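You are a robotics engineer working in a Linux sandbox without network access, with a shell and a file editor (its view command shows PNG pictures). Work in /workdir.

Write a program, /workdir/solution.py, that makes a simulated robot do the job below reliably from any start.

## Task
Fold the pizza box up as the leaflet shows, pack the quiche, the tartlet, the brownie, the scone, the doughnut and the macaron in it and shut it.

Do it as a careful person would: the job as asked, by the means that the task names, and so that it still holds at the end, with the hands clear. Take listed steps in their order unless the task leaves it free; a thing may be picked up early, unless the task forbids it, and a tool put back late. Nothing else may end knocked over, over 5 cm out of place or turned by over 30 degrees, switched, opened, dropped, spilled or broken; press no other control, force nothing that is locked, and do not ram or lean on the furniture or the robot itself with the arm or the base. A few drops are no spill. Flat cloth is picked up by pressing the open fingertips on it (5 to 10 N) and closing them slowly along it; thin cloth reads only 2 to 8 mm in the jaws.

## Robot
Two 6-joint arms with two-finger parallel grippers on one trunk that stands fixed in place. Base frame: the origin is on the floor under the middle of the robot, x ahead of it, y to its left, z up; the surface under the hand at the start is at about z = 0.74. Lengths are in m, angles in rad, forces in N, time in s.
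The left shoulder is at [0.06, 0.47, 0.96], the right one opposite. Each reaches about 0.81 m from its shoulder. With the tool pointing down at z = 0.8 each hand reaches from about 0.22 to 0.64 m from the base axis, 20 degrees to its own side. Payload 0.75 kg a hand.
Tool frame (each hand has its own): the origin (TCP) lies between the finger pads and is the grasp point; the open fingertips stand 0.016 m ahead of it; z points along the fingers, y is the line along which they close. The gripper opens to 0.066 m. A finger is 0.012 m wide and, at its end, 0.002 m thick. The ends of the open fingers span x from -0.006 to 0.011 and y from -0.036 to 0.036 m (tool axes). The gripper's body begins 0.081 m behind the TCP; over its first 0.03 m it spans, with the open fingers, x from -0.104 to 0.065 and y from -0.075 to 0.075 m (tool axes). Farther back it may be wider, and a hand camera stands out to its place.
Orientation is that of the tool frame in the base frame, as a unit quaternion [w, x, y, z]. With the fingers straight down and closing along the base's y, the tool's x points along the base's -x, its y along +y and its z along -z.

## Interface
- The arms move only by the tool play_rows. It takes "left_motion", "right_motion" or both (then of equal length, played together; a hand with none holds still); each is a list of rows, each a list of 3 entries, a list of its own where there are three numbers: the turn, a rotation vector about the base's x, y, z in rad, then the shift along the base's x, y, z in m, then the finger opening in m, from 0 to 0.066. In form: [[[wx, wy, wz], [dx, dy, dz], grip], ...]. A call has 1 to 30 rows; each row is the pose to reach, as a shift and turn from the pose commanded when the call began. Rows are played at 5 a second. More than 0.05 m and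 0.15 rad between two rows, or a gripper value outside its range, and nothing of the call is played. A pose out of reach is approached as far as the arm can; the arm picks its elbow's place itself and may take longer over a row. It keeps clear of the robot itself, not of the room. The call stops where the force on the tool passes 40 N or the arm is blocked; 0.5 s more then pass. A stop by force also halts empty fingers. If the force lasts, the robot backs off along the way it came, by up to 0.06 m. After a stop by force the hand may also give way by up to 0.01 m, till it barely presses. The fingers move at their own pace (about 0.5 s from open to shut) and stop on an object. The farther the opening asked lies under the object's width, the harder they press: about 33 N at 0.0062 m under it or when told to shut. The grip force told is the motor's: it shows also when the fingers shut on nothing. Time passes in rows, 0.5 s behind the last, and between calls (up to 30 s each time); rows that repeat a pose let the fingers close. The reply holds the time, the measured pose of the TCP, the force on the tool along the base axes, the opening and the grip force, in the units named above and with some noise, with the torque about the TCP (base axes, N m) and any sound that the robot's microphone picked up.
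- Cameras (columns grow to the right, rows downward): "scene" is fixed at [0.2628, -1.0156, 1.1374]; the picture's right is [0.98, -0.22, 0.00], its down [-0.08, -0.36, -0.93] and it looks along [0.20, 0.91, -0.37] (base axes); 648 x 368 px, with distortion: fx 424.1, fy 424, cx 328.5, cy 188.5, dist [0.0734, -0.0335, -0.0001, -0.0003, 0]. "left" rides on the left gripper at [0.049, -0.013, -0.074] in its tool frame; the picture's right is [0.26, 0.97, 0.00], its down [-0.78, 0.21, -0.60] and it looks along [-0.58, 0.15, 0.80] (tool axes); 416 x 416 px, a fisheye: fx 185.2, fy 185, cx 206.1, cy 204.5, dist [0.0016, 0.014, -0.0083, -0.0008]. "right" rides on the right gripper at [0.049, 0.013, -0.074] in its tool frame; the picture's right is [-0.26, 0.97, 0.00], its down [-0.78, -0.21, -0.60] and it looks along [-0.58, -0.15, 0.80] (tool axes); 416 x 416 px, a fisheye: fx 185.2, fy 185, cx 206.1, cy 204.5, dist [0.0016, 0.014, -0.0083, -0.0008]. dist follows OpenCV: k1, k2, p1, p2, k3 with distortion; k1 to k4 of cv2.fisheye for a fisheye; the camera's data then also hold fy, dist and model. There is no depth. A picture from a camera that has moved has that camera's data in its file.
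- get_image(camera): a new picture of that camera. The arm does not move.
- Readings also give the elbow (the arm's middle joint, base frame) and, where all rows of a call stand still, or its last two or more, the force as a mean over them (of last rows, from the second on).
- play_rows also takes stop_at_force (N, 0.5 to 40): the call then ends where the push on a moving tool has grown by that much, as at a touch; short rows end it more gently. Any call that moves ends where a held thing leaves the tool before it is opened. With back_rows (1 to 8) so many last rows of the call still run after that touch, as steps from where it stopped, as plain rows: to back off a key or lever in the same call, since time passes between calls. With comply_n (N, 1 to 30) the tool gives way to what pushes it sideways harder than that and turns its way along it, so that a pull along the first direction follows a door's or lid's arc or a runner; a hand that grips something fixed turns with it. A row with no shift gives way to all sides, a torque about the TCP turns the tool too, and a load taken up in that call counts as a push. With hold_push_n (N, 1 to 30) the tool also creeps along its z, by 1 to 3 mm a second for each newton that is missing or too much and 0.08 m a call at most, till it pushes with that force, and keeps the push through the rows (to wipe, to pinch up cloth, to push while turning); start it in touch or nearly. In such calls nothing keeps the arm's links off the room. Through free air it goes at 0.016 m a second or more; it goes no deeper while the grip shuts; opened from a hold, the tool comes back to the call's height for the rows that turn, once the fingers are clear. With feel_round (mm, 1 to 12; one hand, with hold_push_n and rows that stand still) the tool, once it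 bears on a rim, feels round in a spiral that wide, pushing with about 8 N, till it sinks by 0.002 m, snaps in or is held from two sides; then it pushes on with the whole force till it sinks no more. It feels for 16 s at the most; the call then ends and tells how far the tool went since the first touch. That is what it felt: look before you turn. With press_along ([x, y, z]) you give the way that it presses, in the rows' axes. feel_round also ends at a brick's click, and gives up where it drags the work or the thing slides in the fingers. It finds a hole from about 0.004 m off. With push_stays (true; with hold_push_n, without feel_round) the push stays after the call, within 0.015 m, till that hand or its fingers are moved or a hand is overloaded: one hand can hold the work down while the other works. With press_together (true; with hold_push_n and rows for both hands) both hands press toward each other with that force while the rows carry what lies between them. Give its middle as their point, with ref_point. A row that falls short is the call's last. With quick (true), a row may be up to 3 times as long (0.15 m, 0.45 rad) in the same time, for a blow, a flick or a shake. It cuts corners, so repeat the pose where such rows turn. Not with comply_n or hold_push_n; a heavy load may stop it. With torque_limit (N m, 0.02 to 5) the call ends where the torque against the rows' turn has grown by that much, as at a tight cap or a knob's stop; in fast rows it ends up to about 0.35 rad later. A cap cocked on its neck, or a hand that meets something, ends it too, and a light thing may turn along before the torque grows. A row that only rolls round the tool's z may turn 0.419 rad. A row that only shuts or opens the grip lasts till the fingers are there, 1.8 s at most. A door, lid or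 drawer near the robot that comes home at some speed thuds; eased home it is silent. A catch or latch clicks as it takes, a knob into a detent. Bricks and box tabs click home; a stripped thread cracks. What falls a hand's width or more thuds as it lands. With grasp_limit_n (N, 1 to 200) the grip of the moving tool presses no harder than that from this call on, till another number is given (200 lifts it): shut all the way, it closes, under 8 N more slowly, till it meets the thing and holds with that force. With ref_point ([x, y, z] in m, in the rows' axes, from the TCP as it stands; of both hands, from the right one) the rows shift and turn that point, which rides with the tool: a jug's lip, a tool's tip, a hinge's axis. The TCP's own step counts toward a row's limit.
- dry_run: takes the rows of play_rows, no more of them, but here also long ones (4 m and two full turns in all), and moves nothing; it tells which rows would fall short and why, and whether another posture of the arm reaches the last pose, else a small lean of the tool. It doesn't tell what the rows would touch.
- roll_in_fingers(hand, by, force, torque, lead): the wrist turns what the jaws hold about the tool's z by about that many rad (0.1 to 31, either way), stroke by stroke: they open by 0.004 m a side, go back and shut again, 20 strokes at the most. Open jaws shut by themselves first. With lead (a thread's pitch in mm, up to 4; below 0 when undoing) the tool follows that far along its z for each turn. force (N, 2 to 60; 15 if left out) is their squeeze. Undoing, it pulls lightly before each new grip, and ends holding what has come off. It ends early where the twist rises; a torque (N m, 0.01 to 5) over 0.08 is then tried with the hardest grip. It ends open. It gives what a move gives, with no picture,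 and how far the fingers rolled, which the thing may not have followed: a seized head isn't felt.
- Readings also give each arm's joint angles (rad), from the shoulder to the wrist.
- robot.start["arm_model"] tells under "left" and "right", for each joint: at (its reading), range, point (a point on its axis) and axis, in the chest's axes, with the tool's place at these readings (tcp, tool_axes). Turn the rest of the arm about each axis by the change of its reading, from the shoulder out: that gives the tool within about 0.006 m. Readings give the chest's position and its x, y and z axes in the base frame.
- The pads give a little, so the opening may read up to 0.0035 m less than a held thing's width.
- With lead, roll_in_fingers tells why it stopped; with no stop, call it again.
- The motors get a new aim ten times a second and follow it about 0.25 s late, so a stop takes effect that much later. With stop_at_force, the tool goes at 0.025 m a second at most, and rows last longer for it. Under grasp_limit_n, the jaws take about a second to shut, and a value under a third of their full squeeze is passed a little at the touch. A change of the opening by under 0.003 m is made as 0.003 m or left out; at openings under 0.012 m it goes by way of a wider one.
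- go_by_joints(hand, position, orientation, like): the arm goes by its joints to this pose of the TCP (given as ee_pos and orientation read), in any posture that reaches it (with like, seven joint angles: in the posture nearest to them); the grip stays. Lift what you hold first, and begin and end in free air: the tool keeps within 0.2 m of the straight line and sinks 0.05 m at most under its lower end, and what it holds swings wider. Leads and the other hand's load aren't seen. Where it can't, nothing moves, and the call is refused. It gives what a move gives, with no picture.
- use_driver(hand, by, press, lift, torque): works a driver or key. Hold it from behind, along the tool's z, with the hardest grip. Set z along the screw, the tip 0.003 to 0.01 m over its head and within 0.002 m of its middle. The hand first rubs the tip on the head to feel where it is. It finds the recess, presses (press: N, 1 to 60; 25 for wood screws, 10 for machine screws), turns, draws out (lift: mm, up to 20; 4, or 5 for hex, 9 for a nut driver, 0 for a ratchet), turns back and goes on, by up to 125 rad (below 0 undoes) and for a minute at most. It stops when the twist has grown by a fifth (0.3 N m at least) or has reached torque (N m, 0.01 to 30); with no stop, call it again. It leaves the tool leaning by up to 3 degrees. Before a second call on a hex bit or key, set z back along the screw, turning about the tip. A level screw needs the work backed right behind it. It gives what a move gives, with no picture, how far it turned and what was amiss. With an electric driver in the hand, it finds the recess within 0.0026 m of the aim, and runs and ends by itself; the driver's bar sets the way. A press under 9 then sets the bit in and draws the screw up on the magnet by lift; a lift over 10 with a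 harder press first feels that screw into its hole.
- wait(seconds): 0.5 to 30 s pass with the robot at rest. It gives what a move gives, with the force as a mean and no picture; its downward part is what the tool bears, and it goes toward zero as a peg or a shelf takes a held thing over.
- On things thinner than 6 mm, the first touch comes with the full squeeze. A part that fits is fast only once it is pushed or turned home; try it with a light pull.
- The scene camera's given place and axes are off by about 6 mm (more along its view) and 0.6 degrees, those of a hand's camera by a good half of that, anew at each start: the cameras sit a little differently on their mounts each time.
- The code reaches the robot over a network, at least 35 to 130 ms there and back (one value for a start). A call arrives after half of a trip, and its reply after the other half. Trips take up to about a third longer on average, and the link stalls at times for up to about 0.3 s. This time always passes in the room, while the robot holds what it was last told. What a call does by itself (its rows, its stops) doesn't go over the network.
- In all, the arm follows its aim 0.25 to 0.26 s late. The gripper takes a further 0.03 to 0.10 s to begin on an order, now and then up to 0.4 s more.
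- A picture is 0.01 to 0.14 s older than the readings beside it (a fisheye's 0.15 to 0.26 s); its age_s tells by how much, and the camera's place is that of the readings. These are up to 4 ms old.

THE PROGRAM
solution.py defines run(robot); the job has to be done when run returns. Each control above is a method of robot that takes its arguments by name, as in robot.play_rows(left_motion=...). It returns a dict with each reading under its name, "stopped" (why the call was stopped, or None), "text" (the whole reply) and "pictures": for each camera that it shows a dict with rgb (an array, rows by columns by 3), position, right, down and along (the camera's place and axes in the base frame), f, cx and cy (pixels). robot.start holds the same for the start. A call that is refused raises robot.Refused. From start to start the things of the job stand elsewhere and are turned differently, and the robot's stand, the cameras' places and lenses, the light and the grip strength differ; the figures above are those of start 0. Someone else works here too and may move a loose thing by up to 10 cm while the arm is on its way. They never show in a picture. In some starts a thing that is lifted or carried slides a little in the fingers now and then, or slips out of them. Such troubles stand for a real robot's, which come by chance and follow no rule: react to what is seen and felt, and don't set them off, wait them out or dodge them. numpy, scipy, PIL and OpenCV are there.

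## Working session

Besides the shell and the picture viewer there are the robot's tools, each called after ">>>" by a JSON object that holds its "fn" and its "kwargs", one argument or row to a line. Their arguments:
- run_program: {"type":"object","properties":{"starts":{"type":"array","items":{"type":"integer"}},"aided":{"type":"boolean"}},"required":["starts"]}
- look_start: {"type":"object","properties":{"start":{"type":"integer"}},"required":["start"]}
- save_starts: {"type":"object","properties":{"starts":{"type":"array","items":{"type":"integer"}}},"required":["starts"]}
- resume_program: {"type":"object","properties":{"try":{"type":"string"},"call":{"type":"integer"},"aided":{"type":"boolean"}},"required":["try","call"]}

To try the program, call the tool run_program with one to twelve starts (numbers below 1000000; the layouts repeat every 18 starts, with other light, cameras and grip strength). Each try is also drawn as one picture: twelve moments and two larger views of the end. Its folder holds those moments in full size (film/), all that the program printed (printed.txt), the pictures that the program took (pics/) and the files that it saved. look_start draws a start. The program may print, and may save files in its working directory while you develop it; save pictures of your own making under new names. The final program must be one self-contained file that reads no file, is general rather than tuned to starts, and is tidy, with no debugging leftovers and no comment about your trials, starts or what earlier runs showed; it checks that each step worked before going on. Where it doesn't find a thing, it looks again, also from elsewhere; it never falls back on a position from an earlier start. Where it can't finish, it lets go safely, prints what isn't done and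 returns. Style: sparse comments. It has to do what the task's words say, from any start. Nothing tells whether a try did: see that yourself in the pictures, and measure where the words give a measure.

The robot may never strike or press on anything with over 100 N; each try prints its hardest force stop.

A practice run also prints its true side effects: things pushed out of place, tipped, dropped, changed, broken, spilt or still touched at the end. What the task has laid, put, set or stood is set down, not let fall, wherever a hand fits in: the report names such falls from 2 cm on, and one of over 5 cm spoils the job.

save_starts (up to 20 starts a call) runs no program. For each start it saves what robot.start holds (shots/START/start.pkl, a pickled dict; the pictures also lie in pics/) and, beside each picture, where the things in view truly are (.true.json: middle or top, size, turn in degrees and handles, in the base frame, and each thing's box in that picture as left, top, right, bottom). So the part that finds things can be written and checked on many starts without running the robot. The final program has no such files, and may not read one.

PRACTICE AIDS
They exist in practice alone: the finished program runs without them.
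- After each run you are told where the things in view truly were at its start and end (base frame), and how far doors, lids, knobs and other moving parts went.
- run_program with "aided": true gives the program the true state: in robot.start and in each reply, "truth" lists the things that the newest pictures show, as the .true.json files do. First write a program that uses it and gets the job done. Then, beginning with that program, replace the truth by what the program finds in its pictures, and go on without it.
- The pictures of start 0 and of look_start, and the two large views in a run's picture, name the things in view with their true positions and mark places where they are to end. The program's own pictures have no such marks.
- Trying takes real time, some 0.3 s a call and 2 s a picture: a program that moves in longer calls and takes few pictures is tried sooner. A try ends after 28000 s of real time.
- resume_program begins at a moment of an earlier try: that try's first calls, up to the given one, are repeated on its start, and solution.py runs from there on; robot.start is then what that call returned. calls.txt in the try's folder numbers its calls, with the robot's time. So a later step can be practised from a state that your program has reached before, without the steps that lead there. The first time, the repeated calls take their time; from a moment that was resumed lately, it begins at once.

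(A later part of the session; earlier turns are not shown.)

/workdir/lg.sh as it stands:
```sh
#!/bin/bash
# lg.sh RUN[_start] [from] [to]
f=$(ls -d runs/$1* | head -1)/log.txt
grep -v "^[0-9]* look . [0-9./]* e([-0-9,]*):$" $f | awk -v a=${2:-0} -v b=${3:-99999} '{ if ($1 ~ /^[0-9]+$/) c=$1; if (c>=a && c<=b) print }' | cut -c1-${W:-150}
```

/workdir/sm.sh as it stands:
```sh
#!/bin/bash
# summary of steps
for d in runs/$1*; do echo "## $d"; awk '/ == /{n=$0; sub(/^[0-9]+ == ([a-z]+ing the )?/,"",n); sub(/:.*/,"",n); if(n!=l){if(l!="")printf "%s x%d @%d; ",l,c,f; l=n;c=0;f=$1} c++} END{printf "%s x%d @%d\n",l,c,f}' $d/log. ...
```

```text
truly, at the start (base frame, m): pizza box middle [0.439, -0.247, 0.741], turned -169.0 degrees; quiche middle [0.44, 0.303, 0.759], turned -122.0 degrees; pizza box inside top [0.44, -0.249, 0.743], turned -169.0 degrees; tartlet middle [0.397, 0.233, 0.759], turned -122.0 degrees; brownie middle [0.51, 0.26, 0.76], turned -122.0 degrees; scone middle [0.467, 0.19, 0.763], turned -122.0 degrees; doughnut middle [0.58, 0.217, 0.761], turned -122.0 degrees; macaron middle [0.537, 0.147, 0.761], turned -122.0 degrees; pizza box right front ear middle [0.295, -0.146, 0.741], turned to -0.0 degrees (shut 90.0, open 0.0); pizza box wall top middle [0.409, -0.095, 0.741], turned to -0.0 degrees (shut 90.0, open 0.0); pizza box front wall middle [0.415, -0.123, 0.741], turned to -0.0 degrees (shut 90.0, open 0.0); pizza box inner wall middle [0.404, -0.068, 0.741], turned to 0.0 degrees (shut 90.0, open 0.0); pizza box right side middle [0.32, -0.271, 0.741], turned to 0.0 degrees (shut 90.0, open 0.0); pizza box left front ear middle [0.534, -0.098, 0.741], turned to -0.0 degrees (shut 90.0, open 0.0); pizza box left side middle [0.559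, -0.224, 0.741], turned to 0.0 degrees (shut 90.0, open 0.0); pastry board middle [0.489, 0.225, 0.745], turned -122.0 degrees
truly, at the end (base frame, m): pizza box middle [0.355, -0.034, 0.741], turned 180.0 degrees; pizza box inside top [0.355, -0.035, 0.743], turned 180.0 degrees; pizza box right back ear middle [0.286, -0.132, 0.767], turned to 89.4 degrees (shut 90.0, open 0.0); pizza box back wall middle [0.354, -0.136, 0.767], turned to 87.6 degrees (shut 90.0, open 0.0); pastry board middle [0.489, 0.224, 0.745], turned -121.0 degrees; pizza box wall top middle [0.356, 0.065, 0.792], turned to 90.3 degrees (shut 90.0, open 0.0); pizza box lid middle [0.355, -0.041, 0.788], turned to 94.4 degrees (shut 90.0, open 0.0); pizza box front wall middle [0.356, 0.068, 0.767], turned to 89.5 degrees (shut 90.0, open 0.0); pizza box right lid wing middle [0.264, -0.037, 0.768], turned to 93.2 degrees (shut 90.0, open 0.0); pizza box inner wall middle [0.356, 0.061, 0.767], turned to 89.9 degrees (shut 90.0, open 0.0); pizza box right side middle [0.259, -0.033, 0.767], turned to 89.6 degrees (shut 90.0, open 0.0); pizza box lid flap middle [0.356, 0.057, 0.764], turned to 84.2 degrees (shut 90.0, open 0.0); pizza box left side middle [0.452, -0.034, 0.767], turned to 89.6 degrees (shut 90.0, open 0.0)
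truly, parts that move: pizza box right front ear turns from 90 (shut) to 0 (open) degrees: -0 at the start, -11.1 to 172 on the way, 89.6 at the end; pizza box wall top turns from 90 (shut) to 0 (open) degrees: -0 at the start, -0.3 to 98.6 on the way, 90.3 at the end; pizza box front wall turns from 90 (shut) to 0 (open) degrees: -0 at the start, -0.1 to 91.3 on the way, 89.5 at the end; pizza box inner wall turns from 90 (shut) to 0 (open) degrees: 0 at the start, 0 to 108.9 on the way, 89.9 at the end; pizza box right side turns from 90 (shut) to 0 (open) degrees: 0 at the start, -0.2 to 139.9 on the way, 89.6 at the end; pizza box left front ear turns from 90 (shut) to 0 (open) degrees: -0 at the start, -8.1 to 172 on the way, 89.6 at the end; pizza box left side turns from 90 (shut) to 0 (open) degrees: 0 at the start, 0 to 138.5 on the way, 89.6 at the end; pizza box back wall turns from 90 (shut) to 0 (open) degrees: -0 at the start, -1.2 to 90.6 on the way, 87.6 at the end
781 calls, cpu 106
  lid edges 45 45
  stop left in row 3 (left hand): the held thing left the tool; 
  shapes (172, 88.0, 94.0, 85.0) (129, 33.0, 2.0, 64.0)
LEFT []

start 114: the program ran to its end; ended at 1292 s after 803 calls; force stops 0; side effects: none; picture: runs/127_start114/film.png
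truly, at the start (base frame, m): pizza box middle [0.497, -0.192, 0.741], turned -169.0 degrees; quiche middle [0.533, 0.101, 0.759], turned 4.0 degrees; pizza box inside top [0.497, -0.193, 0.743], turned -169.0 degrees; tartlet middle [0.615, 0.106, 0.759], turned 4.0 degrees; brownie middle [0.528, 0.183, 0.76], turned 4.0 degrees; scone middle [0.61, 0.188, 0.763], turned 4.0 degrees; doughnut middle [0.523, 0.265, 0.761], turned 4.0 degrees; macaron middle [0.604, 0.27, 0.761], turned 4.0 degrees; pastry board middle [0.569, 0.185, 0.745], turned 4.0 degrees; pizza box right front ear middle [0.353, -0.09, 0.741], turned to -0.0 degrees (shut 90.0, open 0.0); pizza box inner wall middle [0.461, -0.012, 0.741], turned to 0.0 degrees (shut 90.0, open 0.0); pizza box right side middle [0.378, -0.215, 0.741], turned to 0.0 degrees (shut 90.0, open 0.0); pizza box wall top middle [0.467, -0.039, 0.741], turned to -0.0 degrees (shut 90.0, open 0.0); pizza box front wall middle [0.472, -0.067, 0.741], turned to -0.0 degrees (shut 90.0, open 0.0); pizza box left front ear middle [0.591, -0.043, 0.741], turned to -0.0 degrees (shut 90.0, open 0.0); pizza box right back ear middle [0.402, -0.339, 0.741], turned to 0.0 degrees (shut 90.0, open 0.0)
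truly, at the end (base frame, m): pizza box middle [0.363, -0.047, 0.741], turned 179.0 degrees; pizza box inside top [0.363, -0.049, 0.743], turned 179.0 degrees; pizza box back wall middle [0.362, -0.149, 0.767], turned to 87.6 degrees (shut 90.0, open 0.0); pizza box wall top middle [0.365, 0.052, 0.792], turned to 90.3 degrees (shut 90.0, open 0.0); pizza box lid middle [0.363, -0.054, 0.788], turned to 94.3 degrees (shut 90.0, open 0.0); pizza box right lid wing middle [0.273, -0.05, 0.768], turned to 93.9 degrees (shut 90.0, open 0.0); pizza box front wall middle [0.365, 0.055, 0.767], turned to 89.4 degrees (shut 90.0, open 0.0); pizza box right side middle [0.267, -0.046, 0.767], turned to 89.6 degrees (shut 90.0, open 0.0); pizza box inner wall middle [0.365, 0.048, 0.767], turned to 88.9 degrees (shut 90.0, open 0.0); pastry board middle [0.569, 0.186, 0.745], turned 4.0 degrees; pizza box left side middle [0.46, -0.048, 0.767], turned to 89.6 degrees (shut 90.0, open 0.0)
truly, parts that move: pizza box right front ear turns from 90 (shut) to 0 (open) degrees: -0 at the start, -7.4 to 172 on the way, 89.6 at the end; pizza box inner wall turns from 90 (shut) to 0 (open) degrees: 0 at the start, 0 to 109.7 on the way, 88.9 at the end; pizza box right side turns from 90 (shut) to 0 (open) degrees: 0 at the start, 0 to 138.2 on the way, 89.6 at the end; pizza box wall top turns from 90 (shut) to 0 (open) degrees: -0 at the start, -0.3 to 97.3 on the way, 90.3 at the end; pizza box front wall turns from 90 (shut) to 0 (open) degrees: -0 at the start, -1 to 91.7 on the way, 89.4 at the end; pizza box left front ear turns from 90 (shut) to 0 (open) degrees: -0 at the start, -9 to 172 on the way, 89.6 at the end; pizza box right back ear turns from 90 (shut) to 0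 (open) degrees: 0 at the start, -7.4 to 172 on the way, 89.5 at the end; pizza box back wall turns from 90 (shut) to 0 (open) degrees: -0 at the start, -2.1 to 90.5 on the way, 87.6 at the end
803 calls, cpu 110
  stop right in row 3 (right hand): the held thing left the tool;
  lid edges 46 46
  shapes (180, 89.0, 88.0, 85.0) (103, 38.0, -13.0, 43.0)
LEFT []

start 115: the program ran to its end; ended at 1189 s after 746 calls; force stops 0; side effects: none; picture: runs/127_start115/film.png
truly, at the start (base frame, m): pizza box middle [0.384, -0.092, 0.741], turned -148.0 degrees; quiche middle [0.606, 0.345, 0.759], turned 154.0 degrees; pizza box inside top [0.385, -0.094, 0.743], turned -148.0 degrees; tartlet middle [0.532, 0.381, 0.759], turned 154.0 degrees; brownie middle [0.569, 0.272, 0.76], turned 154.0 degrees; scone middle [0.496, 0.308, 0.763], turned 154.0 degrees; doughnut middle [0.533, 0.198, 0.761], turned 154.0 degrees; macaron middle [0.459, 0.234, 0.761], turned 154.0 degrees; pizza box front wall middle [0.318, 0.016, 0.741], turned to -0.0 degrees (shut 90.0, open 0.0); pizza box wall top middle [0.303, 0.04, 0.741], turned to -0.0 degrees (shut 90.0, open 0.0); pizza box right front ear middle [0.214, -0.047, 0.741], turned to -0.0 degrees (shut 90.0, open 0.0); pizza box inner wall middle [0.288, 0.064, 0.741], turned to 0.0 degrees (shut 90.0, open 0.0); pizza box right side middle [0.28, -0.156, 0.741], turned to 0.0 degrees (shut 90.0, open 0.0); pizza box left front ear middle [0.421, 0.08, 0.741], turned to -0.0 degrees (shut 90.0, open 0.0); pizza box left side middle [0.488, -0.029, 0.741], turned to 0.0 degrees (shut 90.0, open 0.0); pastry board middle [0.533, 0.29, 0.745], turned 154.0 degrees
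truly, at the end (base frame, m): pizza box middle [0.375, -0.046, 0.741], turned 179.0 degrees; pizza box inside top [0.375, -0.047, 0.743], turned 179.0 degrees; pizza box back wall middle [0.374, -0.148, 0.767], turned to 87.6 degrees (shut 90.0, open 0.0); pastry board middle [0.533, 0.29, 0.745], turned 154.0 degrees; pizza box wall top middle [0.377, 0.053, 0.792], turned to 89.6 degrees (shut 90.0, open 0.0); pizza box lid middle [0.375, -0.053, 0.788], turned to 94.4 degrees (shut 90.0, open 0.0); pizza box right lid wing middle [0.284, -0.048, 0.768], turned to 91.6 degrees (shut 90.0, open 0.0); pizza box right side middle [0.279, -0.044, 0.767], turned to 89.6 degrees (shut 90.0, open 0.0); pizza box front wall middle [0.377, 0.056, 0.767], turned to 89.4 degrees (shut 90.0, open 0.0); pizza box inner wall middle [0.377, 0.049, 0.767], turned to 89.6 degrees (shut 90.0, open 0.0); pizza box lid flap middle [0.377, 0.045, 0.764], turned to 85.4 degrees (shut 90.0, open 0.0); pizza box left side middle [0.472, -0.047, 0.767], turned to 89.6 degrees (shut 90.0, open 0.0)
truly, parts that move: pizza box front wall turns from 90 (shut) to 0 (open) degrees: -0 at the start, -0.1 to 91.3 on the way, 89.4 at the end; pizza box wall top turns from 90 (shut) to 0 (open) degrees: -0 at the start, -0.3 to 97.1 on the way, 89.6 at the end; pizza box right front ear turns from 90 (shut) to 0 (open) degrees: -0 at the start, -5.4 to 172 on the way, 89.6 at the end; pizza box inner wall turns from 90 (shut) to 0 (open) degrees: 0 at the start, 0 to 109 on the way, 89.6 at the end; pizza box right side turns from 90 (shut) to 0 (open) degrees: 0 at the start, 0 to 137.2 on the way, 89.6 at the end; pizza box left front ear turns from 90 (shut) to 0 (open) degrees: -0 at the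 start, -5.8 to 172 on the way, 89.6 at the end; pizza box left side turns from 90 (shut) to 0 (open) degrees: 0 at the start, 0 to 137.4 on the way, 89.6 at the end; pizza box back wall turns from 90 (shut) to 0 (open) degrees: -0 at the start, -1.6 to 90.5 on the way, 87.6 at the end
746 calls, cpu 103
  unknown ['wing+']
  lid edges 36 39
  shapes (207, 94.0, 85.0, 87.0) (128, 84.0, 37.0, 66.0)
LEFT []

start 116: the program ran to its end; ended at 1233 s after 738 calls; force stops 1, the hardest at 40 N; side effects: none; picture: runs/127_start116/film.png
truly, at the start (base frame, m): pizza box middle [0.327, -0.091, 0.741], turned -168.0 degrees; quiche middle [0.392, 0.179, 0.759], turned -23.0 degrees; pizza box inside top [0.328, -0.093, 0.743], turned -168.0 degrees; tartlet middle [0.468, 0.147, 0.759], turned -23.0 degrees; brownie middle [0.424, 0.254, 0.76], turned -23.0 degrees; scone middle [0.5, 0.222, 0.763], turned -23.0 degrees; doughnut middle [0.456, 0.33, 0.761], turned -23.0 degrees; macaron middle [0.532, 0.298, 0.761], turned -23.0 degrees; pastry board middle [0.462, 0.238, 0.745], turned -23.0 degrees; pizza box front wall middle [0.302, 0.033, 0.741], turned to -0.0 degrees (shut 90.0, open 0.0); pizza box wall top middle [0.296, 0.061, 0.741], turned to -0.0 degrees (shut 90.0, open 0.0); pizza box right side middle [0.208, -0.116, 0.741], turned to 0.0 degrees (shut 90.0, open 0.0); pizza box right front ear middle [0.182, 0.009, 0.741], turned to -0.0 degrees (shut 90.0, open 0.0); pizza box inner wall middle [0.29, 0.088, 0.741], turned to 0.0 degrees (shut 90.0, open 0.0); pizza box left side middle [0.446, -0.067, 0.741], turned to 0.0 degrees (shut 90.0, open 0.0); pizza box left front ear middle [0.421, 0.058, 0.741], turned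 to -0.0 degrees (shut 90.0, open 0.0)
truly, at the end (base frame, m): pizza box middle [0.368, -0.049, 0.741], turned 179.0 degrees; pizza box inside top [0.368, -0.05, 0.743], turned 179.0 degrees; pizza box right back ear middle [0.297, -0.146, 0.767], turned to 89.5 degrees (shut 90.0, open 0.0); pizza box back wall middle [0.366, -0.151, 0.767], turned to 87.6 degrees (shut 90.0, open 0.0); pastry board middle [0.463, 0.238, 0.745], turned -23.0 degrees; pizza box lid middle [0.368, -0.056, 0.788], turned to 94.4 degrees (shut 90.0, open 0.0); pizza box right lid wing middle [0.276, -0.051, 0.768], turned to 92.2 degrees (shut 90.0, open 0.0); pizza box wall top middle [0.37, 0.05, 0.792], turned to 87.6 degrees (shut 90.0, open 0.0); pizza box right side middle [0.271, -0.047, 0.767], turned to 89.6 degrees (shut 90.0, open 0.0); pizza box front wall middle [0.37, 0.053, 0.767], turned to 89.4 degrees (shut 90.0, open 0.0); pizza box inner wall middle [0.369, 0.046, 0.767], turned to 91.6 degrees (shut 90.0, open 0.0); pizza box left side middle [0.464, -0.05, 0.767], turned to 89.6 degrees (shut 90.0, open 0.0)
truly, parts that move: pizza box front wall turns from 90 (shut) to 0 (open) degrees: -0 at the start, -0.1 to 90.9 on the way, 89.4 at the end; pizza box wall top turns from 90 (shut) to 0 (open) degrees: -0 at the start, -0.3 to 97.2 on the way, 87.6 at the end; pizza box right side turns from 90 (shut) to 0 (open) degrees: 0 at the start, 0 to 137.5 on the way, 89.6 at the end; pizza box right front ear turns from 90 (shut) to 0 (open) degrees: -0 at the start, -6.1 to 172 on the way, 89.6 at the end; pizza box inner wall turns from 90 (shut) to 0 (open) degrees: 0 at the start, 0 to 110.2 on the way, 91.6 at the end; pizza box left side turns from 90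 (shut) to 0 (open) degrees: 0 at the start, 0 to 138.5 on the way, 89.6 at the end; pizza box left front ear turns from 90 (shut) to 0 (open) degrees: -0 at the start, -8.1 to 172 on the way, 89.6 at the end; pizza box back wall turns from 90 (shut) to 0 (open) degrees: -0 at the start, -1.5 to 90.5 on the way, 87.6 at the end
738 calls, cpu 101
  stop right in row 2 (right hand): the held thing left the tool;
  lid edges 38 40
  shapes (189, 88.0, 94.0, 85.0) (184, 92.0, 86.0, 87.0)
LEFT []

start 117: the program ran to its end; ended at 1269 s after 805 calls; force stops 0; side effects: none; picture: runs/127_start117/film.png
truly, at the start (base frame, m): pizza box middle [0.45, -0.125, 0.741], turned -176.0 degrees; quiche middle [0.624, 0.323, 0.759], turned 153.0 degrees; pizza box inside top [0.45, -0.126, 0.743], turned -176.0 degrees; tartlet middle [0.551, 0.361, 0.759], turned 153.0 degrees; brownie middle [0.586, 0.25, 0.76], turned 153.0 degrees; scone middle [0.513, 0.288, 0.763], turned 153.0 degrees; doughnut middle [0.548, 0.177, 0.761], turned 153.0 degrees; macaron middle [0.476, 0.215, 0.761], turned 153.0 degrees; pizza box right front ear middle [0.319, -0.006, 0.741], turned to -0.0 degrees (shut 90.0, open 0.0); pizza box right side middle [0.328, -0.133, 0.741], turned to 0.0 degrees (shut 90.0, open 0.0); pizza box front wall middle [0.44, 0.002, 0.741], turned to -0.0 degrees (shut 90.0, open 0.0); pizza box wall top middle [0.438, 0.03, 0.741], turned to -0.0 degrees (shut 90.0, open 0.0); pizza box inner wall middle [0.436, 0.058, 0.741], turned to 0.0 degrees (shut 90.0, open 0.0); pizza box right back ear middle [0.338, -0.259, 0.741], turned to 0.0 degrees (shut 90.0, open 0.0); pizza box back wall middle [0.459, -0.251, 0.741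], turned to -0.0 degrees (shut 90.0, open 0.0); pizza box left front ear middle [0.562, 0.011, 0.741], turned to -0.0 degrees (shut 90.0, open 0.0)
truly, at the end (base frame, m): pizza box middle [0.367, -0.048, 0.741], turned 178.0 degrees; pizza box inside top [0.367, -0.05, 0.743], turned 178.0 degrees; pizza box back wall middle [0.363, -0.151, 0.767], turned to 87.6 degrees (shut 90.0, open 0.0); pizza box wall top middle [0.37, 0.05, 0.792], turned to 89.4 degrees (shut 90.0, open 0.0); pizza box right front ear middle [0.303, 0.053, 0.767], turned to 89.6 degrees (shut 90.0, open 0.0); pizza box lid middle [0.366, -0.055, 0.788], turned to 94.4 degrees (shut 90.0, open 0.0); pizza box front wall middle [0.37, 0.054, 0.767], turned to 89.4 degrees (shut 90.0, open 0.0); pizza box right lid wing middle [0.275, -0.049, 0.768], turned to 91.5 degrees (shut 90.0, open 0.0); pizza box inner wall middle [0.37, 0.047, 0.767], turned to 89.8 degrees (shut 90.0, open 0.0); pastry board middle [0.55, 0.269, 0.745], turned 153.0 degrees; pizza box right side middle [0.27, -0.044, 0.767], turned to 89.6 degrees (shut 90.0, open 0.0); pizza box lid flap middle [0.37, 0.042, 0.764], turned to 85.4 degrees (shut 90.0, open 0.0); pizza box left side middle [0.463, -0.052, 0.767], turned to 89.6 degrees (shut 90.0, open 0.0)
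truly, parts that move: pizza box right front ear turns from 90 (shut) to 0 (open) degrees: -0 at the start, -8.2 to 172 on the way, 89.6 at the end; pizza box right side turns from 90 (shut) to 0 (open) degrees: 0 at the start, 0 to 138.5 on the way, 89.6 at the end; pizza box front wall turns from 90 (shut) to 0 (open) degrees: -0 at the start, -0 to 91.2 on the way, 89.4 at the end; pizza box wall top turns from 90 (shut) to 0 (open) degrees: -0 at the start, -0.2 to 98.5 on the way, 89.4 at the end; pizza box inner wall turns from 90 (shut) to 0 (open) degrees: 0 at the start, 0 to 109.8 on the way, 89.8 at the end; pizza box right back ear turns from 90 (shut) to 0 (open) degrees: 0 at the start, -8.1 to 172 on the way, 89.4 at the end; pizza box back wall turns from 90 (shut) to 0 (open) degrees: -0 at the start, -2.9 to 90.5 on the way, 87.6 at the end; pizza box left front ear turns from 90 (shut) to 0 (open) degrees: -0 at the start, -6.8 to 172 on the way, 89.6 at the end
805 calls, cpu 110
  lid edges 83 92
  stop left in row 3 (left hand): the held thing left the tool; 
  shapes (194, 91.0, 91.0, 87.0) (135, 64.0, -3.0, 68.0)
LEFT []

start 118: the program ran to its end; ended at 1364 s after 860 calls; force stops 1, the hardest at 40 N; side effects: none; picture: runs/127_start118/film.png
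truly, at the start (base frame, m): pizza box middle [0.389, -0.093, 0.741], turned 155.0 degrees; quiche middle [0.563, 0.382, 0.759], turned -174.0 degrees; pizza box inside top [0.388, -0.095, 0.743], turned 155.0 degrees; tartlet middle [0.481, 0.373, 0.759], turned -174.0 degrees; brownie middle [0.571, 0.3, 0.76], turned -174.0 degrees; scone middle [0.489, 0.292, 0.763], turned -174.0 degrees; doughnut middle [0.58, 0.219, 0.761], turned -174.0 degrees; macaron middle [0.498, 0.21, 0.761], turned -174.0 degrees; pizza box right side middle [0.278, -0.042, 0.741], turned to 0.0 degrees (shut 90.0, open 0.0); pizza box front wall middle [0.442, 0.022, 0.741], turned to -0.0 degrees (shut 90.0, open 0.0); pizza box right front ear middle [0.332, 0.074, 0.741], turned to -0.0 degrees (shut 90.0, open 0.0); pizza box wall top middle [0.454, 0.048, 0.741], turned to -0.0 degrees (shut 90.0, open 0.0); pizza box inner wall middle [0.466, 0.073, 0.741], turned to 0.0 degrees (shut 90.0, open 0.0); pastry board middle [0.53, 0.296, 0.745], turned -174.0 degrees; pizza box back wall middle [0.335, -0.208, 0.741], turned to -0.0 degrees (shut 90.0, open 0.0); pizza box right back ear middle [0.225, -0.157, 0.741], turned to 0.0 degrees (shut 90.0, open 0.0)
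truly, at the end (base frame, m): pizza box middle [0.374, -0.04, 0.741], turned -180.0 degrees; pizza box inside top [0.374, -0.041, 0.743], turned -180.0 degrees; pizza box back wall middle [0.374, -0.142, 0.767], turned to 87.6 degrees (shut 90.0, open 0.0); pastry board middle [0.53, 0.296, 0.745], turned -174.0 degrees; pizza box wall top middle [0.374, 0.059, 0.791], turned to 90.7 degrees (shut 90.0, open 0.0); pizza box lid middle [0.374, -0.047, 0.788], turned to 94.3 degrees (shut 90.0, open 0.0); pizza box front wall middle [0.374, 0.062, 0.767], turned to 89.4 degrees (shut 90.0, open 0.0); pizza box right lid wing middle [0.283, -0.044, 0.768], turned to 92.9 degrees (shut 90.0, open 0.0); pizza box right side middle [0.277, -0.04, 0.767], turned to 89.6 degrees (shut 90.0, open 0.0); pizza box inner wall middle [0.374, 0.055, 0.767], turned to 88.5 degrees (shut 90.0, open 0.0); pizza box left side middle [0.47, -0.04, 0.767], turned to 89.6 degrees (shut 90.0, open 0.0)
truly, parts that move: pizza box right side turns from 90 (shut) to 0 (open) degrees: 0 at the start, 0 to 137.5 on the way, 89.6 at the end; pizza box front wall turns from 90 (shut) to 0 (open) degrees: -0 at the start, -0 to 91 on the way, 89.4 at the end; pizza box right front ear turns from 90 (shut) to 0 (open) degrees: -0 at the start, -6 to 172 on the way, 89.6 at the end; pizza box wall top turns from 90 (shut) to 0 (open) degrees: -0 at the start, -0.3 to 96.7 on the way, 90.7 at the end; pizza box inner wall turns from 90 (shut) to 0 (open) degrees: 0 at the start, 0 to 111 on the way, 88.5 at the end; pizza box back wall turns from 90 (shut) to 0 (open) degrees: -0 at the start, -2.5 to 90.5 on the way, 87.6 at the end; pizza box right back ear turns from 90 (shut) to 0 (open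) degrees: 0 at the start, -6 to 172 on the way, 89.7 at the end; pizza box left side turns from 90 (shut) to 0 (open) degrees: 0 at the start, 0 to 136.1 on the way, 89.6 at the end
860 calls, cpu 116
  stop right in row 3 (right hand): the held thing left the tool;
  lid edges 34 34
  shapes (214, 89.0, 89.0, 85.0) (128, 88.0, 24.0, 52.0)
LEFT []

start 119: the program ran to its end; ended at 1195 s after 729 calls; force stops 0; side effects: none; picture: runs/127_start119/film.png
truly, at the start (base frame, m): pizza box middle [0.386, -0.155, 0.741], turned 179.0 degrees; quiche middle [0.513, 0.328, 0.759], turned -131.0 degrees; pizza box inside top [0.386, -0.156, 0.743], turned 179.0 degrees; tartlet middle [0.459, 0.266, 0.759], turned -131.0 degrees; brownie middle [0.575, 0.274, 0.76], turned -131.0 degrees; scone middle [0.521, 0.212, 0.763], turned -131.0 degrees; doughnut middle [0.636, 0.22, 0.761], turned -131.0 degrees; macaron middle [0.582, 0.158, 0.761], turned -131.0 degrees; pizza box right front ear middle [0.266, -0.025, 0.741], turned to -0.0 degrees (shut 90.0, open 0.0); pizza box front wall middle [0.388, -0.028, 0.741], turned to -0.0 degrees (shut 90.0, open 0.0); pizza box wall top middle [0.388, 0.0, 0.741], turned to -0.0 degrees (shut 90.0, open 0.0); pizza box inner wall middle [0.389, 0.028, 0.741], turned to 0.0 degrees (shut 90.0, open 0.0); pastry board middle [0.548, 0.243, 0.745], turned -131.0 degrees; pizza box right side middle [0.264, -0.153, 0.741], turned to 0.0 degrees (shut 90.0, open 0.0); pizza box left front ear middle [0.509, -0.029, 0.741], turned to -0.0 degrees (shut 90.0, open 0.0); pizza box left side middle [0.507, -0.157, 0.741], turned to 0.0 degrees (shut 90.0, open 0.0)
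truly, at the end (base frame, m): pizza box inside top [0.361, -0.047, 0.743], turned 178.0 degrees; pizza box back wall middle [0.358, -0.148, 0.767], turned to 87.6 degrees (shut 90.0, open 0.0); pizza box lid middle [0.361, -0.053, 0.788], turned to 94.3 degrees (shut 90.0, open 0.0); pizza box wall top middle [0.365, 0.053, 0.791], turned to 90.9 degrees (shut 90.0, open 0.0); pizza box right front ear middle [0.298, 0.055, 0.767], turned to 89.6 degrees (shut 90.0, open 0.0); pizza box right lid wing middle [0.27, -0.047, 0.768], turned to 91.0 degrees (shut 90.0, open 0.0); pizza box right side middle [0.265, -0.042, 0.767], turned to 89.6 degrees (shut 90.0, open 0.0); pizza box front wall middle [0.365, 0.056, 0.767], turned to 89.4 degrees (shut 90.0, open 0.0); pizza box inner wall middle [0.365, 0.049, 0.767], turned to 88.5 degrees (shut 90.0, open 0.0); pastry board middle [0.548, 0.243, 0.745], turned -131.0 degrees; pizza box left side middle [0.458, -0.049, 0.767], turned to 89.6 degrees (shut 90.0, open 0.0)
truly, parts that move: pizza box right front ear turns from 90 (shut) to 0 (open) degrees: -0 at the start, -7.6 to 172 on the way, 89.6 at the end; pizza box front wall turns from 90 (shut) to 0 (open) degrees: -0 at the start, -0.1 to 91.1 on the way, 89.4 at the end; pizza box wall top turns from 90 (shut) to 0 (open) degrees: -0 at the start, -0.3 to 98.4 on the way, 90.9 at the end; pizza box inner wall turns from 90 (shut) to 0 (open) degrees: 0 at the start, 0 to 109.6 on the way, 88.5 at the end; pizza box right side turns from 90 (shut) to 0 (open) degrees: 0 at the start, 0 to 138.2 on the way, 89.6 at the end; pizza box left front ear turns from 90 (shut) to 0 (open) degrees: -0 at the start, -7.8 to 172 on the way, 89.6 at the end; pizza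 box left side turns from 90 (shut) to 0 (open) degrees: 0 at the start, 0 to 138.4 on the way, 89.6 at the end; pizza box right back ear turns from 90 (shut) to 0 (open) degrees: 0 at the start, -7.5 to 172 on the way, 89.5 at the end
729 calls, cpu 104
  stop right in row 3 (right hand): the held thing left the tool;
  lid edges 39 39
  shapes (192, 89.0, 89.0, 85.0) (135, 34.0, 1.0, 9.0)
LEFT []

start 120: the program ran to its end; ended at 1375 s after 832 calls; force stops 0; side effects: none; picture: runs/127_start120/film.png
truly, at the start (base frame, m): pizza box middle [0.498, -0.194, 0.741], turned -168.0 degrees; quiche middle [0.39, 0.165, 0.759], turned -34.0 degrees; pizza box inside top [0.499, -0.196, 0.743], turned -168.0 degrees; tartlet middle [0.458, 0.12, 0.759], turned -34.0 degrees; brownie middle [0.435, 0.233, 0.76], turned -34.0 degrees; scone middle [0.504, 0.188, 0.763], turned -34.0 degrees; doughnut middle [0.481, 0.302, 0.761], turned -34.0 degrees; macaron middle [0.549, 0.256, 0.761], turned -34.0 degrees; pastry board middle [0.47, 0.211, 0.745], turned -34.0 degrees; pizza box right front ear middle [0.354, -0.093, 0.741], turned to -0.0 degrees (shut 90.0, open 0.0); pizza box right side middle [0.379, -0.218, 0.741], turned to 0.0 degrees (shut 90.0, open 0.0); pizza box wall top middle [0.467, -0.042, 0.741], turned to -0.0 degrees (shut 90.0, open 0.0); pizza box front wall middle [0.473, -0.07, 0.741], turned to -0.0 degrees (shut 90.0, open 0.0); pizza box inner wall middle [0.462, -0.015, 0.741], turned to 0.0 degrees (shut 90.0, open 0.0); pizza box right back ear middle [0.405, -0.342, 0.741], turned to 0.0 degrees (shut 90.0, open 0.0); pizza box left front ear middle [0.592, -0.045, 0.741], turned to -0.0 degrees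 (shut 90.0, open 0.0)
truly, at the end (base frame, m): pizza box middle [0.365, -0.055, 0.741], turned 179.0 degrees; pizza box inside top [0.365, -0.056, 0.743], turned 179.0 degrees; pizza box right back ear middle [0.295, -0.152, 0.767], turned to 89.4 degrees (shut 90.0, open 0.0); pizza box back wall middle [0.364, -0.157, 0.767], turned to 87.6 degrees (shut 90.0, open 0.0); pastry board middle [0.47, 0.211, 0.745], turned -34.0 degrees; pizza box lid middle [0.365, -0.062, 0.788], turned to 94.3 degrees (shut 90.0, open 0.0); pizza box right lid wing middle [0.274, -0.058, 0.768], turned to 93.8 degrees (shut 90.0, open 0.0); pizza box right side middle [0.268, -0.054, 0.767], turned to 89.6 degrees (shut 90.0, open 0.0); pizza box wall top middle [0.366, 0.044, 0.792], turned to 89.1 degrees (shut 90.0, open 0.0); pizza box front wall middle [0.366, 0.047, 0.767], turned to 89.4 degrees (shut 90.0, open 0.0); pizza box inner wall middle [0.366, 0.04, 0.767], turned to 90.1 degrees (shut 90.0, open 0.0); pizza box left side middle [0.462, -0.056, 0.767], turned to 89.6 degrees (shut 90.0, open 0.0)
truly, parts that move: pizza box right front ear turns from 90 (shut) to 0 (open) degrees: -0 at the start, -6.2 to 172 on the way, 89.6 at the end; pizza box right side turns from 90 (shut) to 0 (open) degrees: 0 at the start, 0 to 137.6 on the way, 89.6 at the end; pizza box wall top turns from 90 (shut) to 0 (open) degrees: -0 at the start, -0.3 to 93.6 on the way, 89.1 at the end; pizza box front wall turns from 90 (shut) to 0 (open) degrees: -0 at the start, -0.5 to 91 on the way, 89.4 at the end; pizza box inner wall turns from 90 (shut) to 0 (open) degrees: 0 at the start, 0 to 109.6 on the way, 90.1 at the end; pizza box right back ear turns from 90 (shut) to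 0 (open) degrees: 0 at the start, -6.1 to 172 on the way, 89.4 at the end; pizza box left front ear turns from 90 (shut) to 0 (open) degrees: -0 at the start, -9.1 to 172 on the way, 89.6 at the end; pizza box back wall turns from 90 (shut) to 0 (open) degrees: -0 at the start, -2.3 to 90.5 on the way, 87.6 at the end
832 calls, cpu 114
  lid edges 41 41
  stop left in row 3 (left hand): the held thing left the tool; 
  shapes (207, 87.0, 91.0, 87.0) (129, 82.0, 42.0, 52.0)
LEFT []

start 121: the program ran to its end; ended at 1215 s after 751 calls; force stops 0; side effects: none; picture: runs/127_start121/film.png
truly, at the start (base frame, m): pizza box middle [0.407, -0.22, 0.741], turned -172.0 degrees; quiche middle [0.401, 0.252, 0.759], turned -91.0 degrees; pizza box inside top [0.407, -0.222, 0.743], turned -172.0 degrees; tartlet middle [0.399, 0.17, 0.759], turned -91.0 degrees; brownie middle [0.483, 0.249, 0.76], turned -91.0 degrees; scone middle [0.481, 0.167, 0.763], turned -91.0 degrees; doughnut middle [0.565, 0.247, 0.761], turned -91.0 degrees; macaron middle [0.563, 0.165, 0.761], turned -91.0 degrees; pizza box right front ear middle [0.269, -0.111, 0.741], turned to -0.0 degrees (shut 90.0, open 0.0); pizza box inner wall middle [0.382, -0.039, 0.741], turned to 0.0 degrees (shut 90.0, open 0.0); pizza box wall top middle [0.386, -0.066, 0.741], turned to -0.0 degrees (shut 90.0, open 0.0); pizza box front wall middle [0.389, -0.094, 0.741], turned to -0.0 degrees (shut 90.0, open 0.0); pastry board middle [0.482, 0.208, 0.745], turned -91.0 degrees; pizza box right side middle [0.287, -0.237, 0.741], turned to 0.0 degrees (shut 90.0, open 0.0); pizza box left front ear middle [0.51, -0.077, 0.741], turned to -0.0 degrees (shut 90.0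, open 0.0); pizza box left side middle [0.528, -0.203, 0.741], turned to 0.0 degrees (shut 90.0, open 0.0)
truly, at the end (base frame, m): pizza box inside top [0.361, -0.047, 0.743], turned 180.0 degrees; pizza box right back ear middle [0.292, -0.143, 0.767], turned to 89.4 degrees (shut 90.0, open 0.0); pizza box back wall middle [0.36, -0.148, 0.767], turned to 87.6 degrees (shut 90.0, open 0.0); pastry board middle [0.47, 0.202, 0.745], turned -92.0 degrees; pizza box lid middle [0.361, -0.052, 0.788], turned to 94.4 degrees (shut 90.0, open 0.0); pizza box wall top middle [0.361, 0.054, 0.792], turned to 89.0 degrees (shut 90.0, open 0.0); pizza box right lid wing middle [0.269, -0.049, 0.768], turned to 89.4 degrees (shut 90.0, open 0.0); pizza box right side middle [0.264, -0.044, 0.767], turned to 89.6 degrees (shut 90.0, open 0.0); pizza box front wall middle [0.361, 0.057, 0.767], turned to 89.4 degrees (shut 90.0, open 0.0); pizza box inner wall middle [0.361, 0.05, 0.767], turned to 90.2 degrees (shut 90.0, open 0.0); pizza box left side middle [0.458, -0.045, 0.767], turned to 89.6 degrees (shut 90.0, open 0.0)
truly, parts that move: pizza box right front ear turns from 90 (shut) to 0 (open) degrees: -0 at the start, -15.3 to 172 on the way, 89.6 at the end; pizza box inner wall turns from 90 (shut) to 0 (open) degrees: 0 at the start, 0 to 109.2 on the way, 90.2 at the end; pizza box wall top turns from 90 (shut) to 0 (open) degrees: -0 at the start, -0.3 to 96.4 on the way, 89 at the end; pizza box front wall turns from 90 (shut) to 0 (open) degrees: -0 at the start, -0.1 to 90.8 on the way, 89.4 at the end; pizza box right side turns from 90 (shut) to 0 (open) degrees: 0 at the start, 0 to 141.9 on the way, 89.6 at the end; pizza box left front ear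 turns from 90 (shut) to 0 (open) degrees: -0 at the start, -6.9 to 172 on the way, 89.6 at the end; pizza box left side turns from 90 (shut) to 0 (open) degrees: 0 at the start, 0 to 137.9 on the way, 89.6 at the end; pizza box right back ear turns from 90 (shut) to 0 (open) degrees: 0 at the start, -15.3 to 170 on the way, 89.4 at the end
751 calls, cpu 110
  lid edges 46 46
  stop left in row 3 (left hand): the held thing left the tool; 
  shapes (212, 85.0, 92.0, 85.0) (160, 50.0, -24.0, 24.0)
LEFT []
```

```bash
cd /workdir && ./sm.sh 127 | cut -c1-330; grep -h "doubts\|unknown" runs/127_*/log.txt | cut -c1-150
```

```text
## runs/127_start110
box x1 @0; side- x4 @0; side+ x4 @101; back ear- x1 @183; back ear+ x1 @210; front ear+ x1 @230; front ear- x1 @254; front wall x2 @280; flap x3 @397; wing- x3 @459; wing+ x3 @516; back wall x1 @574; quiche x1 @606; tartlet x1 @620; brownie x1 @632; scone x1 @646; doughnut x1 @658; macaron x1 @672; lid x1 @686
      1 LEFT []
12
## runs/127_start111
box x1 @0; side- x4 @0; side+ x6 @90; back ear- x1 @205; back ear+ x1 @230; front ear+ x1 @251; front ear- x1 @275; front wall x2 @301; flap x2 @414; wing- x3 @464; wing+ x3 @520; back wall x1 @577; quiche x2 @608; tartlet x1 @634; brownie x1 @646; scone x1 @658; doughnut x1 @671; macaron x1 @685; lid x1 @698
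      1 LEFT []
      1 packing the quiche: stopped in row 7 (left hand): the held thing left the tool; the commanded pose is now the 
10
## runs/127_start112
box x1 @0; side- x5 @0; side+ x5 @101; back ear- x3 @188; back ear+ x1 @255; front ear+ x1 @281; front ear- x1 @304; front wall x2 @330; flap x2 @441; wing- x3 @484; wing+ x4 @537; back wall x1 @607; quiche x2 @638; tartlet x1 @662; brownie x1 @675; scone x1 @687; doughnut x1 @701; macaron x1 @715; lid x1 @728
      1 LEFT []
5
## runs/127_start113
box x1 @0; side- x4 @0; side+ x5 @109; back ear- x1 @216; back ear+ x2 @243; front ear+ x1 @285; front ear- x1 @311; front wall x2 @337; flap x2 @451; wing- x3 @502; wing+ x3 @557; back wall x1 @612; quiche x1 @644; tartlet x1 @657; brownie x1 @671; scone x1 @685; doughnut x1 @699; macaron x1 @712; lid x1 @724
      1 LEFT []
9
## runs/127_start114
box x1 @0; side- x4 @0; side+ x5 @98; back ear- x1 @194; back ear+ x1 @221; front ear+ x1 @246; front ear- x1 @270; front wall x3 @296; flap x2 @455; wing- x3 @499; wing+ x5 @553; back wall x1 @631; quiche x1 @662; tartlet x1 @675; brownie x1 @689; scone x1 @703; doughnut x1 @717; macaron x1 @731; lid x1 @745
      1 LEFT []
8
## runs/127_start115
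box x1 @0; side- x4 @0; side+ x4 @99; back ear- x1 @183; back ear+ x1 @213; front ear+ x1 @232; front ear- x1 @262; front wall x2 @286; flap x4 @400; wing- x3 @471; wing+ x3 @523; back wall x1 @579; quiche x1 @609; tartlet x1 @621; brownie x1 @635; scone x1 @649; doughnut x1 @663; macaron x1 @677; lid x1 @690
      1 LEFT []
10
## runs/127_start116
box x1 @0; side- x5 @0; side+ x4 @109; back ear- x1 @190; back ear+ x1 @215; front ear+ x1 @237; front ear- x1 @263; front wall x2 @289; flap x3 @401; wing- x3 @457; wing+ x3 @511; back wall x1 @573; quiche x1 @603; tartlet x1 @615; brownie x1 @627; scone x1 @639; doughnut x1 @653; macaron x1 @667; lid x1 @681
      1 LEFT []
      1 folding the side-: stopped in row 15 (right hand): the force on the tool passed its limit at 40 N (the reading
11
## runs/127_start117
box x1 @0; side- x5 @0; side+ x5 @116; back ear- x1 @214; back ear+ x1 @241; front ear+ x1 @263; front ear- x1 @289; front wall x2 @314; flap x2 @430; wing- x3 @472; wing+ x4 @528; back wall x1 @608; quiche x2 @639; tartlet x2 @666; brownie x1 @692; scone x1 @706; doughnut x1 @720; macaron x1 @734; lid x1 @748
      1 LEFT []
      1 packing the quiche: it has slipped from the fingers
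9
## runs/127_start118
box x1 @0; side- x5 @0; side+ x6 @116; back ear- x1 @246; back ear+ x2 @283; front ear+ x1 @323; front ear- x1 @351; front wall x2 @377; flap x2 @491; wing- x4 @542; wing+ x4 @611; back wall x1 @695; quiche x1 @726; tartlet x1 @740; brownie x1 @753; scone x1 @767; doughnut x1 @780; macaron x1 @792; lid x1 @804
      1 LEFT []
      1 folding the side-: stopped in row 13 (right hand): the force on the tool passed its limit at 40 N (the reading
7
## runs/127_start119
box x1 @0; side- x4 @0; side+ x5 @91; back ear- x1 @192; back ear+ x1 @219; front ear+ x1 @241; front ear- x1 @266; front wall x2 @290; flap x2 @402; wing- x3 @444; wing+ x4 @495; back wall x1 @568; quiche x1 @598; tartlet x1 @610; brownie x1 @622; scone x1 @634; doughnut x1 @646; macaron x1 @660; lid x1 @674
      1 LEFT []
7
## runs/127_start120
box x1 @0; side- x5 @0; side+ x6 @121; back ear- x1 @239; back ear+ x1 @266; front ear+ x1 @286; front ear- x1 @312; front wall x2 @336; flap x3 @450; wing- x4 @514; wing+ x4 @583; back wall x1 @664; quiche x1 @696; tartlet x1 @708; brownie x1 @721; scone x1 @735; doughnut x1 @749; macaron x1 @762; lid x1 @774
      1 LEFT []
9
## runs/127_start121
box x1 @0; side- x4 @0; side+ x5 @79; back ear- x1 @179; back ear+ x1 @206; front ear+ x1 @227; front ear- x1 @251; front wall x2 @283; flap x3 @394; wing- x3 @450; wing+ x4 @509; back wall x1 @580; quiche x1 @611; tartlet x1 @623; brownie x1 @635; scone x1 @648; doughnut x1 @660; macaron x2 @674; lid x1 @692
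      1 LEFT []
      1 folding the front ear-: row 16 (row 16: the arm would meet the other arm; short by 0.032 m and 0.017 rad)
      1 packing the macaron: it has moved
10
  unknown ['side+']
  unknown ['wing+']
  unknown ['wing+']
  doubts {'side-': (83, 87)} +0.32 11>67/67 kept
  unknown ['side+']
  doubts {'side-': (87, 92)} +0.22 17>64/64 kept
  unknown ['wing+']
  unknown ['side+']
  unknown ['side+']
  doubts {'side-': (80, 77)} +-0.00 3>4/36 
  unknown ['wing+']
  unknown ['side+']
  doubts {'side-': (81, 83)} +0.11 44>61/69 kept
  unknown ['wing+']
  unknown ['side+']
  unknown ['wing+']
  unknown ['side+']
  unknown ['wing+']
  unknown ['side-']
  unknown ['side+']
```

```bash
cd /workdir && W=170 ./lg.sh 127_start110 360 400; echo; W=190 ./lg.sh 127_start111 608 636; echo; W=190 ./lg.sh 127_start117 639 692
```

```text
360 step (w38): top=93 l(-1,-2,4) w39 g0 F(-1,5,5)
361 step (w35): fe+=96 top=97 inner=15 l(-1,-3,4) w35 g6 F(-2,8,9)
362 step (w31): inner=23 l(-1,-3,5) w33 g6 F(-2,8,9)
  stop left in row 3 (left hand): the held thing left the tool; 
364 step (w27): fe+=92 inner=42 l(0,-3,2) w28 g3 F(-1,3,8)
366 closed: fe+=90 top=80 inner=86 l(-3,-7,3) w17 g23 F(2,-7,1)
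367 rock -0.06: top=71 inner=109 box(372,-138,743,-10,t1) l(0,-1,3) w8 g33 F(1,-2,2)
368 light: l(-2,-3,2) w9 g14 F(2,-5,1)
  chose right 1 0.6 0.3 cost 1.05 strain 0.15
374 look r 0.86/123 e(5,-2,-1) [s+~80 !]: s+=88 box(371,-134,742,-9,t0)
  touch -4
379 on wall: top=73 inner=107 r(-4,-10,-17) w0 g25 F(-0,-1,3)
381 drag 18: top=79 inner=101 l(1,-0,5) w9 g14 F(1,-1,17) r(-7,-10,-20) w0 g26 F(-1,-0,6)
383 drag 26: l(0,-0,0) w9 g13 F(1,-2,13) r(-9,-11,-22) w0 g26 F(-4,-2,14) <heard: click, click>
385 home: inner=99 box(373,-133,750,-9,t5) l(-2,2,-4) w30 g0 F(2,-4,-1) r(-13,-12,-28) w0 g25 F(-1,0,11)
  shapes (171, 93.0, 82.0, 100.0) (84, 71.0, 41.0, 20.0)
397 look l 0.87/307 e(6,-2,-1) [s+~83 !]: box(378,-131,742,-10,t0)
397 == folding the flap:
  chose right side- 0 -1 0.0 cost 0.00 strain 0.00

608 see quiche 1.00 (537,128,750) e(-4,3) z759 tilt0
608 see tartlet 0.92 (557,206,750) e(-4,1) z759 tilt0
608 see brownie 0.98 (459,148,750) e(-2,3) z760 tilt0 turn e-0
608 see scone 1.00 (477,227,750) e(-4,2) z763 tilt0
608 see doughnut 1.00 (380,167,750) e(-2,2) z761 tilt0
608 see macaron 1.00 (399,247,750) e(-3,2) z761 tilt0
608 == packing the quiche:
  chose left 0.15 0.75 cost 1.13 strain 0.75
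  chose left -0.02 0.68 cost 0.23 strain 0.00
611 see quiche 1.00 (540,137,750) e(-1,12) z759 tilt0
614 gripped: l(-0,-1,-1) w48 g2 F(1,-2,-1)
  stop left in row 7 (left hand): the held thing left the tool; 
packing the quiche: stopped in row 7 (left hand): the held thing left the tool; the commanded pose is now the measured one
622 see quiche 1.00 (537,128,750) e(-3,2) z759 tilt0
622 == packing the quiche:
  chose left 0.15 0.75 cost 1.13 strain 0.76
  chose left -0.02 0.68 cost 0.23 strain 0.00
625 see quiche 1.00 (539,138,750) e(-1,12) z759 tilt0
628 gripped: l(1,-1,0) w48 g4 F(-1,1,1)
630 look l 0.76/105 e(7,4,0): back=15
632 set: l(-1,-1,1) w48 g4 F(-3,3,2)
634 see quiche 1.00 (406,-124,743) e(9,3) z752 tilt0
634 == packing the tartlet:
  chose left 0 0.52 cost 0.80 strain 0.62
  chose left -0.49 0.45 cost 0.11 strain 0.07

639 see quiche 1.00 (621,330,750) e(-3,7) z759 tilt0
639 see tartlet 0.92 (548,367,750) e(-3,6) z759 tilt0
639 see brownie 0.96 (584,256,750) e(-2,6) z760 tilt0 turn e-2
639 see scone 1.00 (512,294,750) e(-1,6) z763 tilt0
639 see doughnut 1.00 (545,184,750) e(-3,7) z761 tilt0
639 see macaron 1.00 (474,222,750) e(-2,7) z761 tilt0
639 == packing the quiche: back=14
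  chose left 0.15 0.75 cost 1.07 strain 0.69
  chose left -0.85 0.75 cost 0.18 strain 0.00
642 see quiche 1.00 (613,332,750) e(19,18) z759 tilt0
647 gripped: l(4,-9,13) w34 g2 F(-2,-2,15)
packing the quiche: it has slipped from the fingers
654 see quiche 1.00 (602,330,750) e(-3,7) z759 tilt0
654 == packing the quiche:
  chose left 0.15 0.75 cost 1.07 strain 0.69
  chose left -0.85 0.75 cost 0.18 strain 0.00
657 see quiche 0.99 (596,337,750) e(-9,14) z759 tilt0
660 gripped: l(2,-0,1) w49 g4 F(-0,-0,1)
664 set: l(2,-1,3) w49 g5 F(-1,2,1)
666 see quiche 0.99 (401,-120,743) e(0,8) z752 tilt0
666 == packing the tartlet:
  chose left 0 0.52 cost 0.69 strain 0.51
  chose left -0.81 0.52 cost 0.18 strain 0.00
669 see tartlet 0.91 (543,371,750) e(-8,10) z759 tilt0
674 gripped: l(-3,-2,-2) w49 g5 F(1,-0,-0)
678 set: l(0,0,0) w49 g4 F(-2,4,1)
680 see tartlet 0.89 (326,-118,743) e(-0,7) z752 tilt0
680 == packing the tartlet:
  chose left 0 0.52 cost 0.67 strain 0.50
  chose left -1.75 0.6 cost 1.12 strain 0.65
683 see tartlet 0.91 (321,-116,743) e(-5,9) z752 tilt0
686 gripped: l(0,-1,1) w49 g3 F(1,-1,-0)
690 set: l(1,-1,3) w49 g3 F(-1,3,1)
692 see tartlet 0.89 (329,-107,743) e(-1,8) z752 tilt0
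692 == packing the brownie:
  chose left 0 0.45 cost 0.69 strain 0.56
  chose left -0.39 0.45 cost 0.02 strain 0.02
```

```bash
cd /workdir && for d in runs/12[1467]_*; do awk -v d=$d '/shapes/{s=$0} /== folding the flap/{if(!p){print d, s, t, i; p=1}} {if(match($0,/ top=[0-9]+/))t=substr($0,RSTART,RLENGTH); if(match($0,/ inner=[0-9]+/))i=substr($0,RSTART,RLENGTH)} /on wall/{if(!p)w=$0} /home:/{h=$0} END{print "     ",w; print "     ",h}' $d/log.txt; done | cut -c1-150 | grep -v "^ *$" | awk 'NR%3==1{a=$0} NR%3==0{match($0,/r\([-0-9,]+\)/); print a, substr($0,RSTART,RLENGTH)}' | sed 's/runs\///; s/  */ /g'
```

```text
121_start23 shapes (177, 90.0, 81.0, 100.0) (106, 68.0, 67.0, 38.0) top=90 inner=89 r(-0,-2,-3)
121_start24 shapes (173, 90.0, 81.0, 100.0) (102, 69.0, 57.0, 50.0) top=94 inner=85 r(-1,-2,-3)
121_start26 shapes (170, 91.0, 81.0, 100.0) (110, 57.0, 23.0, 1.0) top=90 inner=88 r(-1,-3,-3)
121_start27 shapes (165, 89.0, 82.0, 100.0) (81, 70.0, 40.0, 3.0) top=89 inner=90 r(-3,-2,-2)
121_start32 shapes (175, 91.0, 82.0, 100.0) (98, 71.0, 51.0, 4.0) top=91 inner=88 r(-2,-2,-3)
121_start53 shapes (166, 93.0, 83.0, 100.0) (101, 4.0, 1.0, 0.0) top=89 inner=90 r(-2,-2,-3)
124_start21 shapes (169, 90.0, 82.0, 100.0) (103, 69.0, 67.0, 38.0) top=90 inner=89 r(-3,-3,-3)
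124_start22 shapes (177, 92.0, 81.0, 100.0) (120, 71.0, 59.0, 34.0) top=91 inner=88 r(1,-1,0)
124_start25 shapes (181, 86.0, 82.0, 100.0) (106, -11.0, -9.0, -1.0) top=89 inner=90 r(-1,0,-1)
124_start28 shapes (176, 89.0, 81.0, 100.0) (119, 69.0, 62.0, 39.0) top=91 inner=88 r(-2,-0,-5)
124_start50 shapes (163, 92.0, 81.0, 100.0) (98, -11.0, -11.0, -1.0) top=90 inner=89 r(-1,-0,-2)
124_start71 shapes (185, 83.0, 81.0, 100.0) (118, 74.0, 15.0, 1.0) top=90 inner=89 r(-4,-1,-3)
126_start100 shapes (166, 83.0, 82.0, 100.0) (104, 68.0, 65.0, 41.0) top=90 inner=90 r(1,-1,-2)
126_start104 shapes (178, 88.0, 82.0, 100.0) (96, 70.0, 32.0, 2.0) top=90 inner=90 r(-1,-2,-2)
127_start110 shapes (171, 93.0, 82.0, 100.0) (84, 71.0, 41.0, 20.0) top=79 inner=99 r(-13,-12,-28)
127_start111 shapes (170, 92.0, 82.0, 100.0) (93, 70.0, 30.0, 2.0) top=90 inner=89 r(-3,-1,-2)
127_start112 shapes (164, 88.0, 81.0, 100.0) (108, 69.0, 70.0, 39.0) top=91 inner=88 r(-0,-2,-2)
127_start113 shapes (168, 93.0, 82.0, 100.0) (101, 70.0, 57.0, 51.0) top=89 inner=90 r(2,-4,-2)
127_start114 shapes (176, 92.0, 81.0, 100.0) (89, 69.0, 23.0, 1.0) top=90 inner=89 r(-1,-2,-3)
127_start115 shapes (178, 93.0, 82.0, 100.0) (74, 16.0, 77.0, 42.0) top=90 inner=89 r(-3,-1,-1)
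127_start116 shapes (173, 87.0, 82.0, 99.0) (114, -11.0, -8.0, -1.0) top=87 inner=92 r(-2,-1,-4)
127_start117 shapes (178, 88.0, 81.0, 100.0) (108, -11.0, -9.0, -1.0) top=89 inner=90 r(0,-1,-1)
127_start118 shapes (167, 90.0, 81.0, 100.0) (126, 70.0, 64.0, 42.0) top=91 inner=88 r(-1,-1,-1)
127_start119 shapes (182, 84.0, 81.0, 100.0) (114, 69.0, 63.0, 42.0) top=90 inner=89 r(-1,-2,-2)
127_start120 shapes (185, 92.0, 81.0, 100.0) (118, -10.0, -8.0, -1.0) top=89 inner=90 r(-1,-1,-4)
127_start121 shapes (175, 87.0, 81.0, 100.0) (114, -11.0, -8.0, -1.0) top=89 inner=90 r(-2,-2,-4)
```

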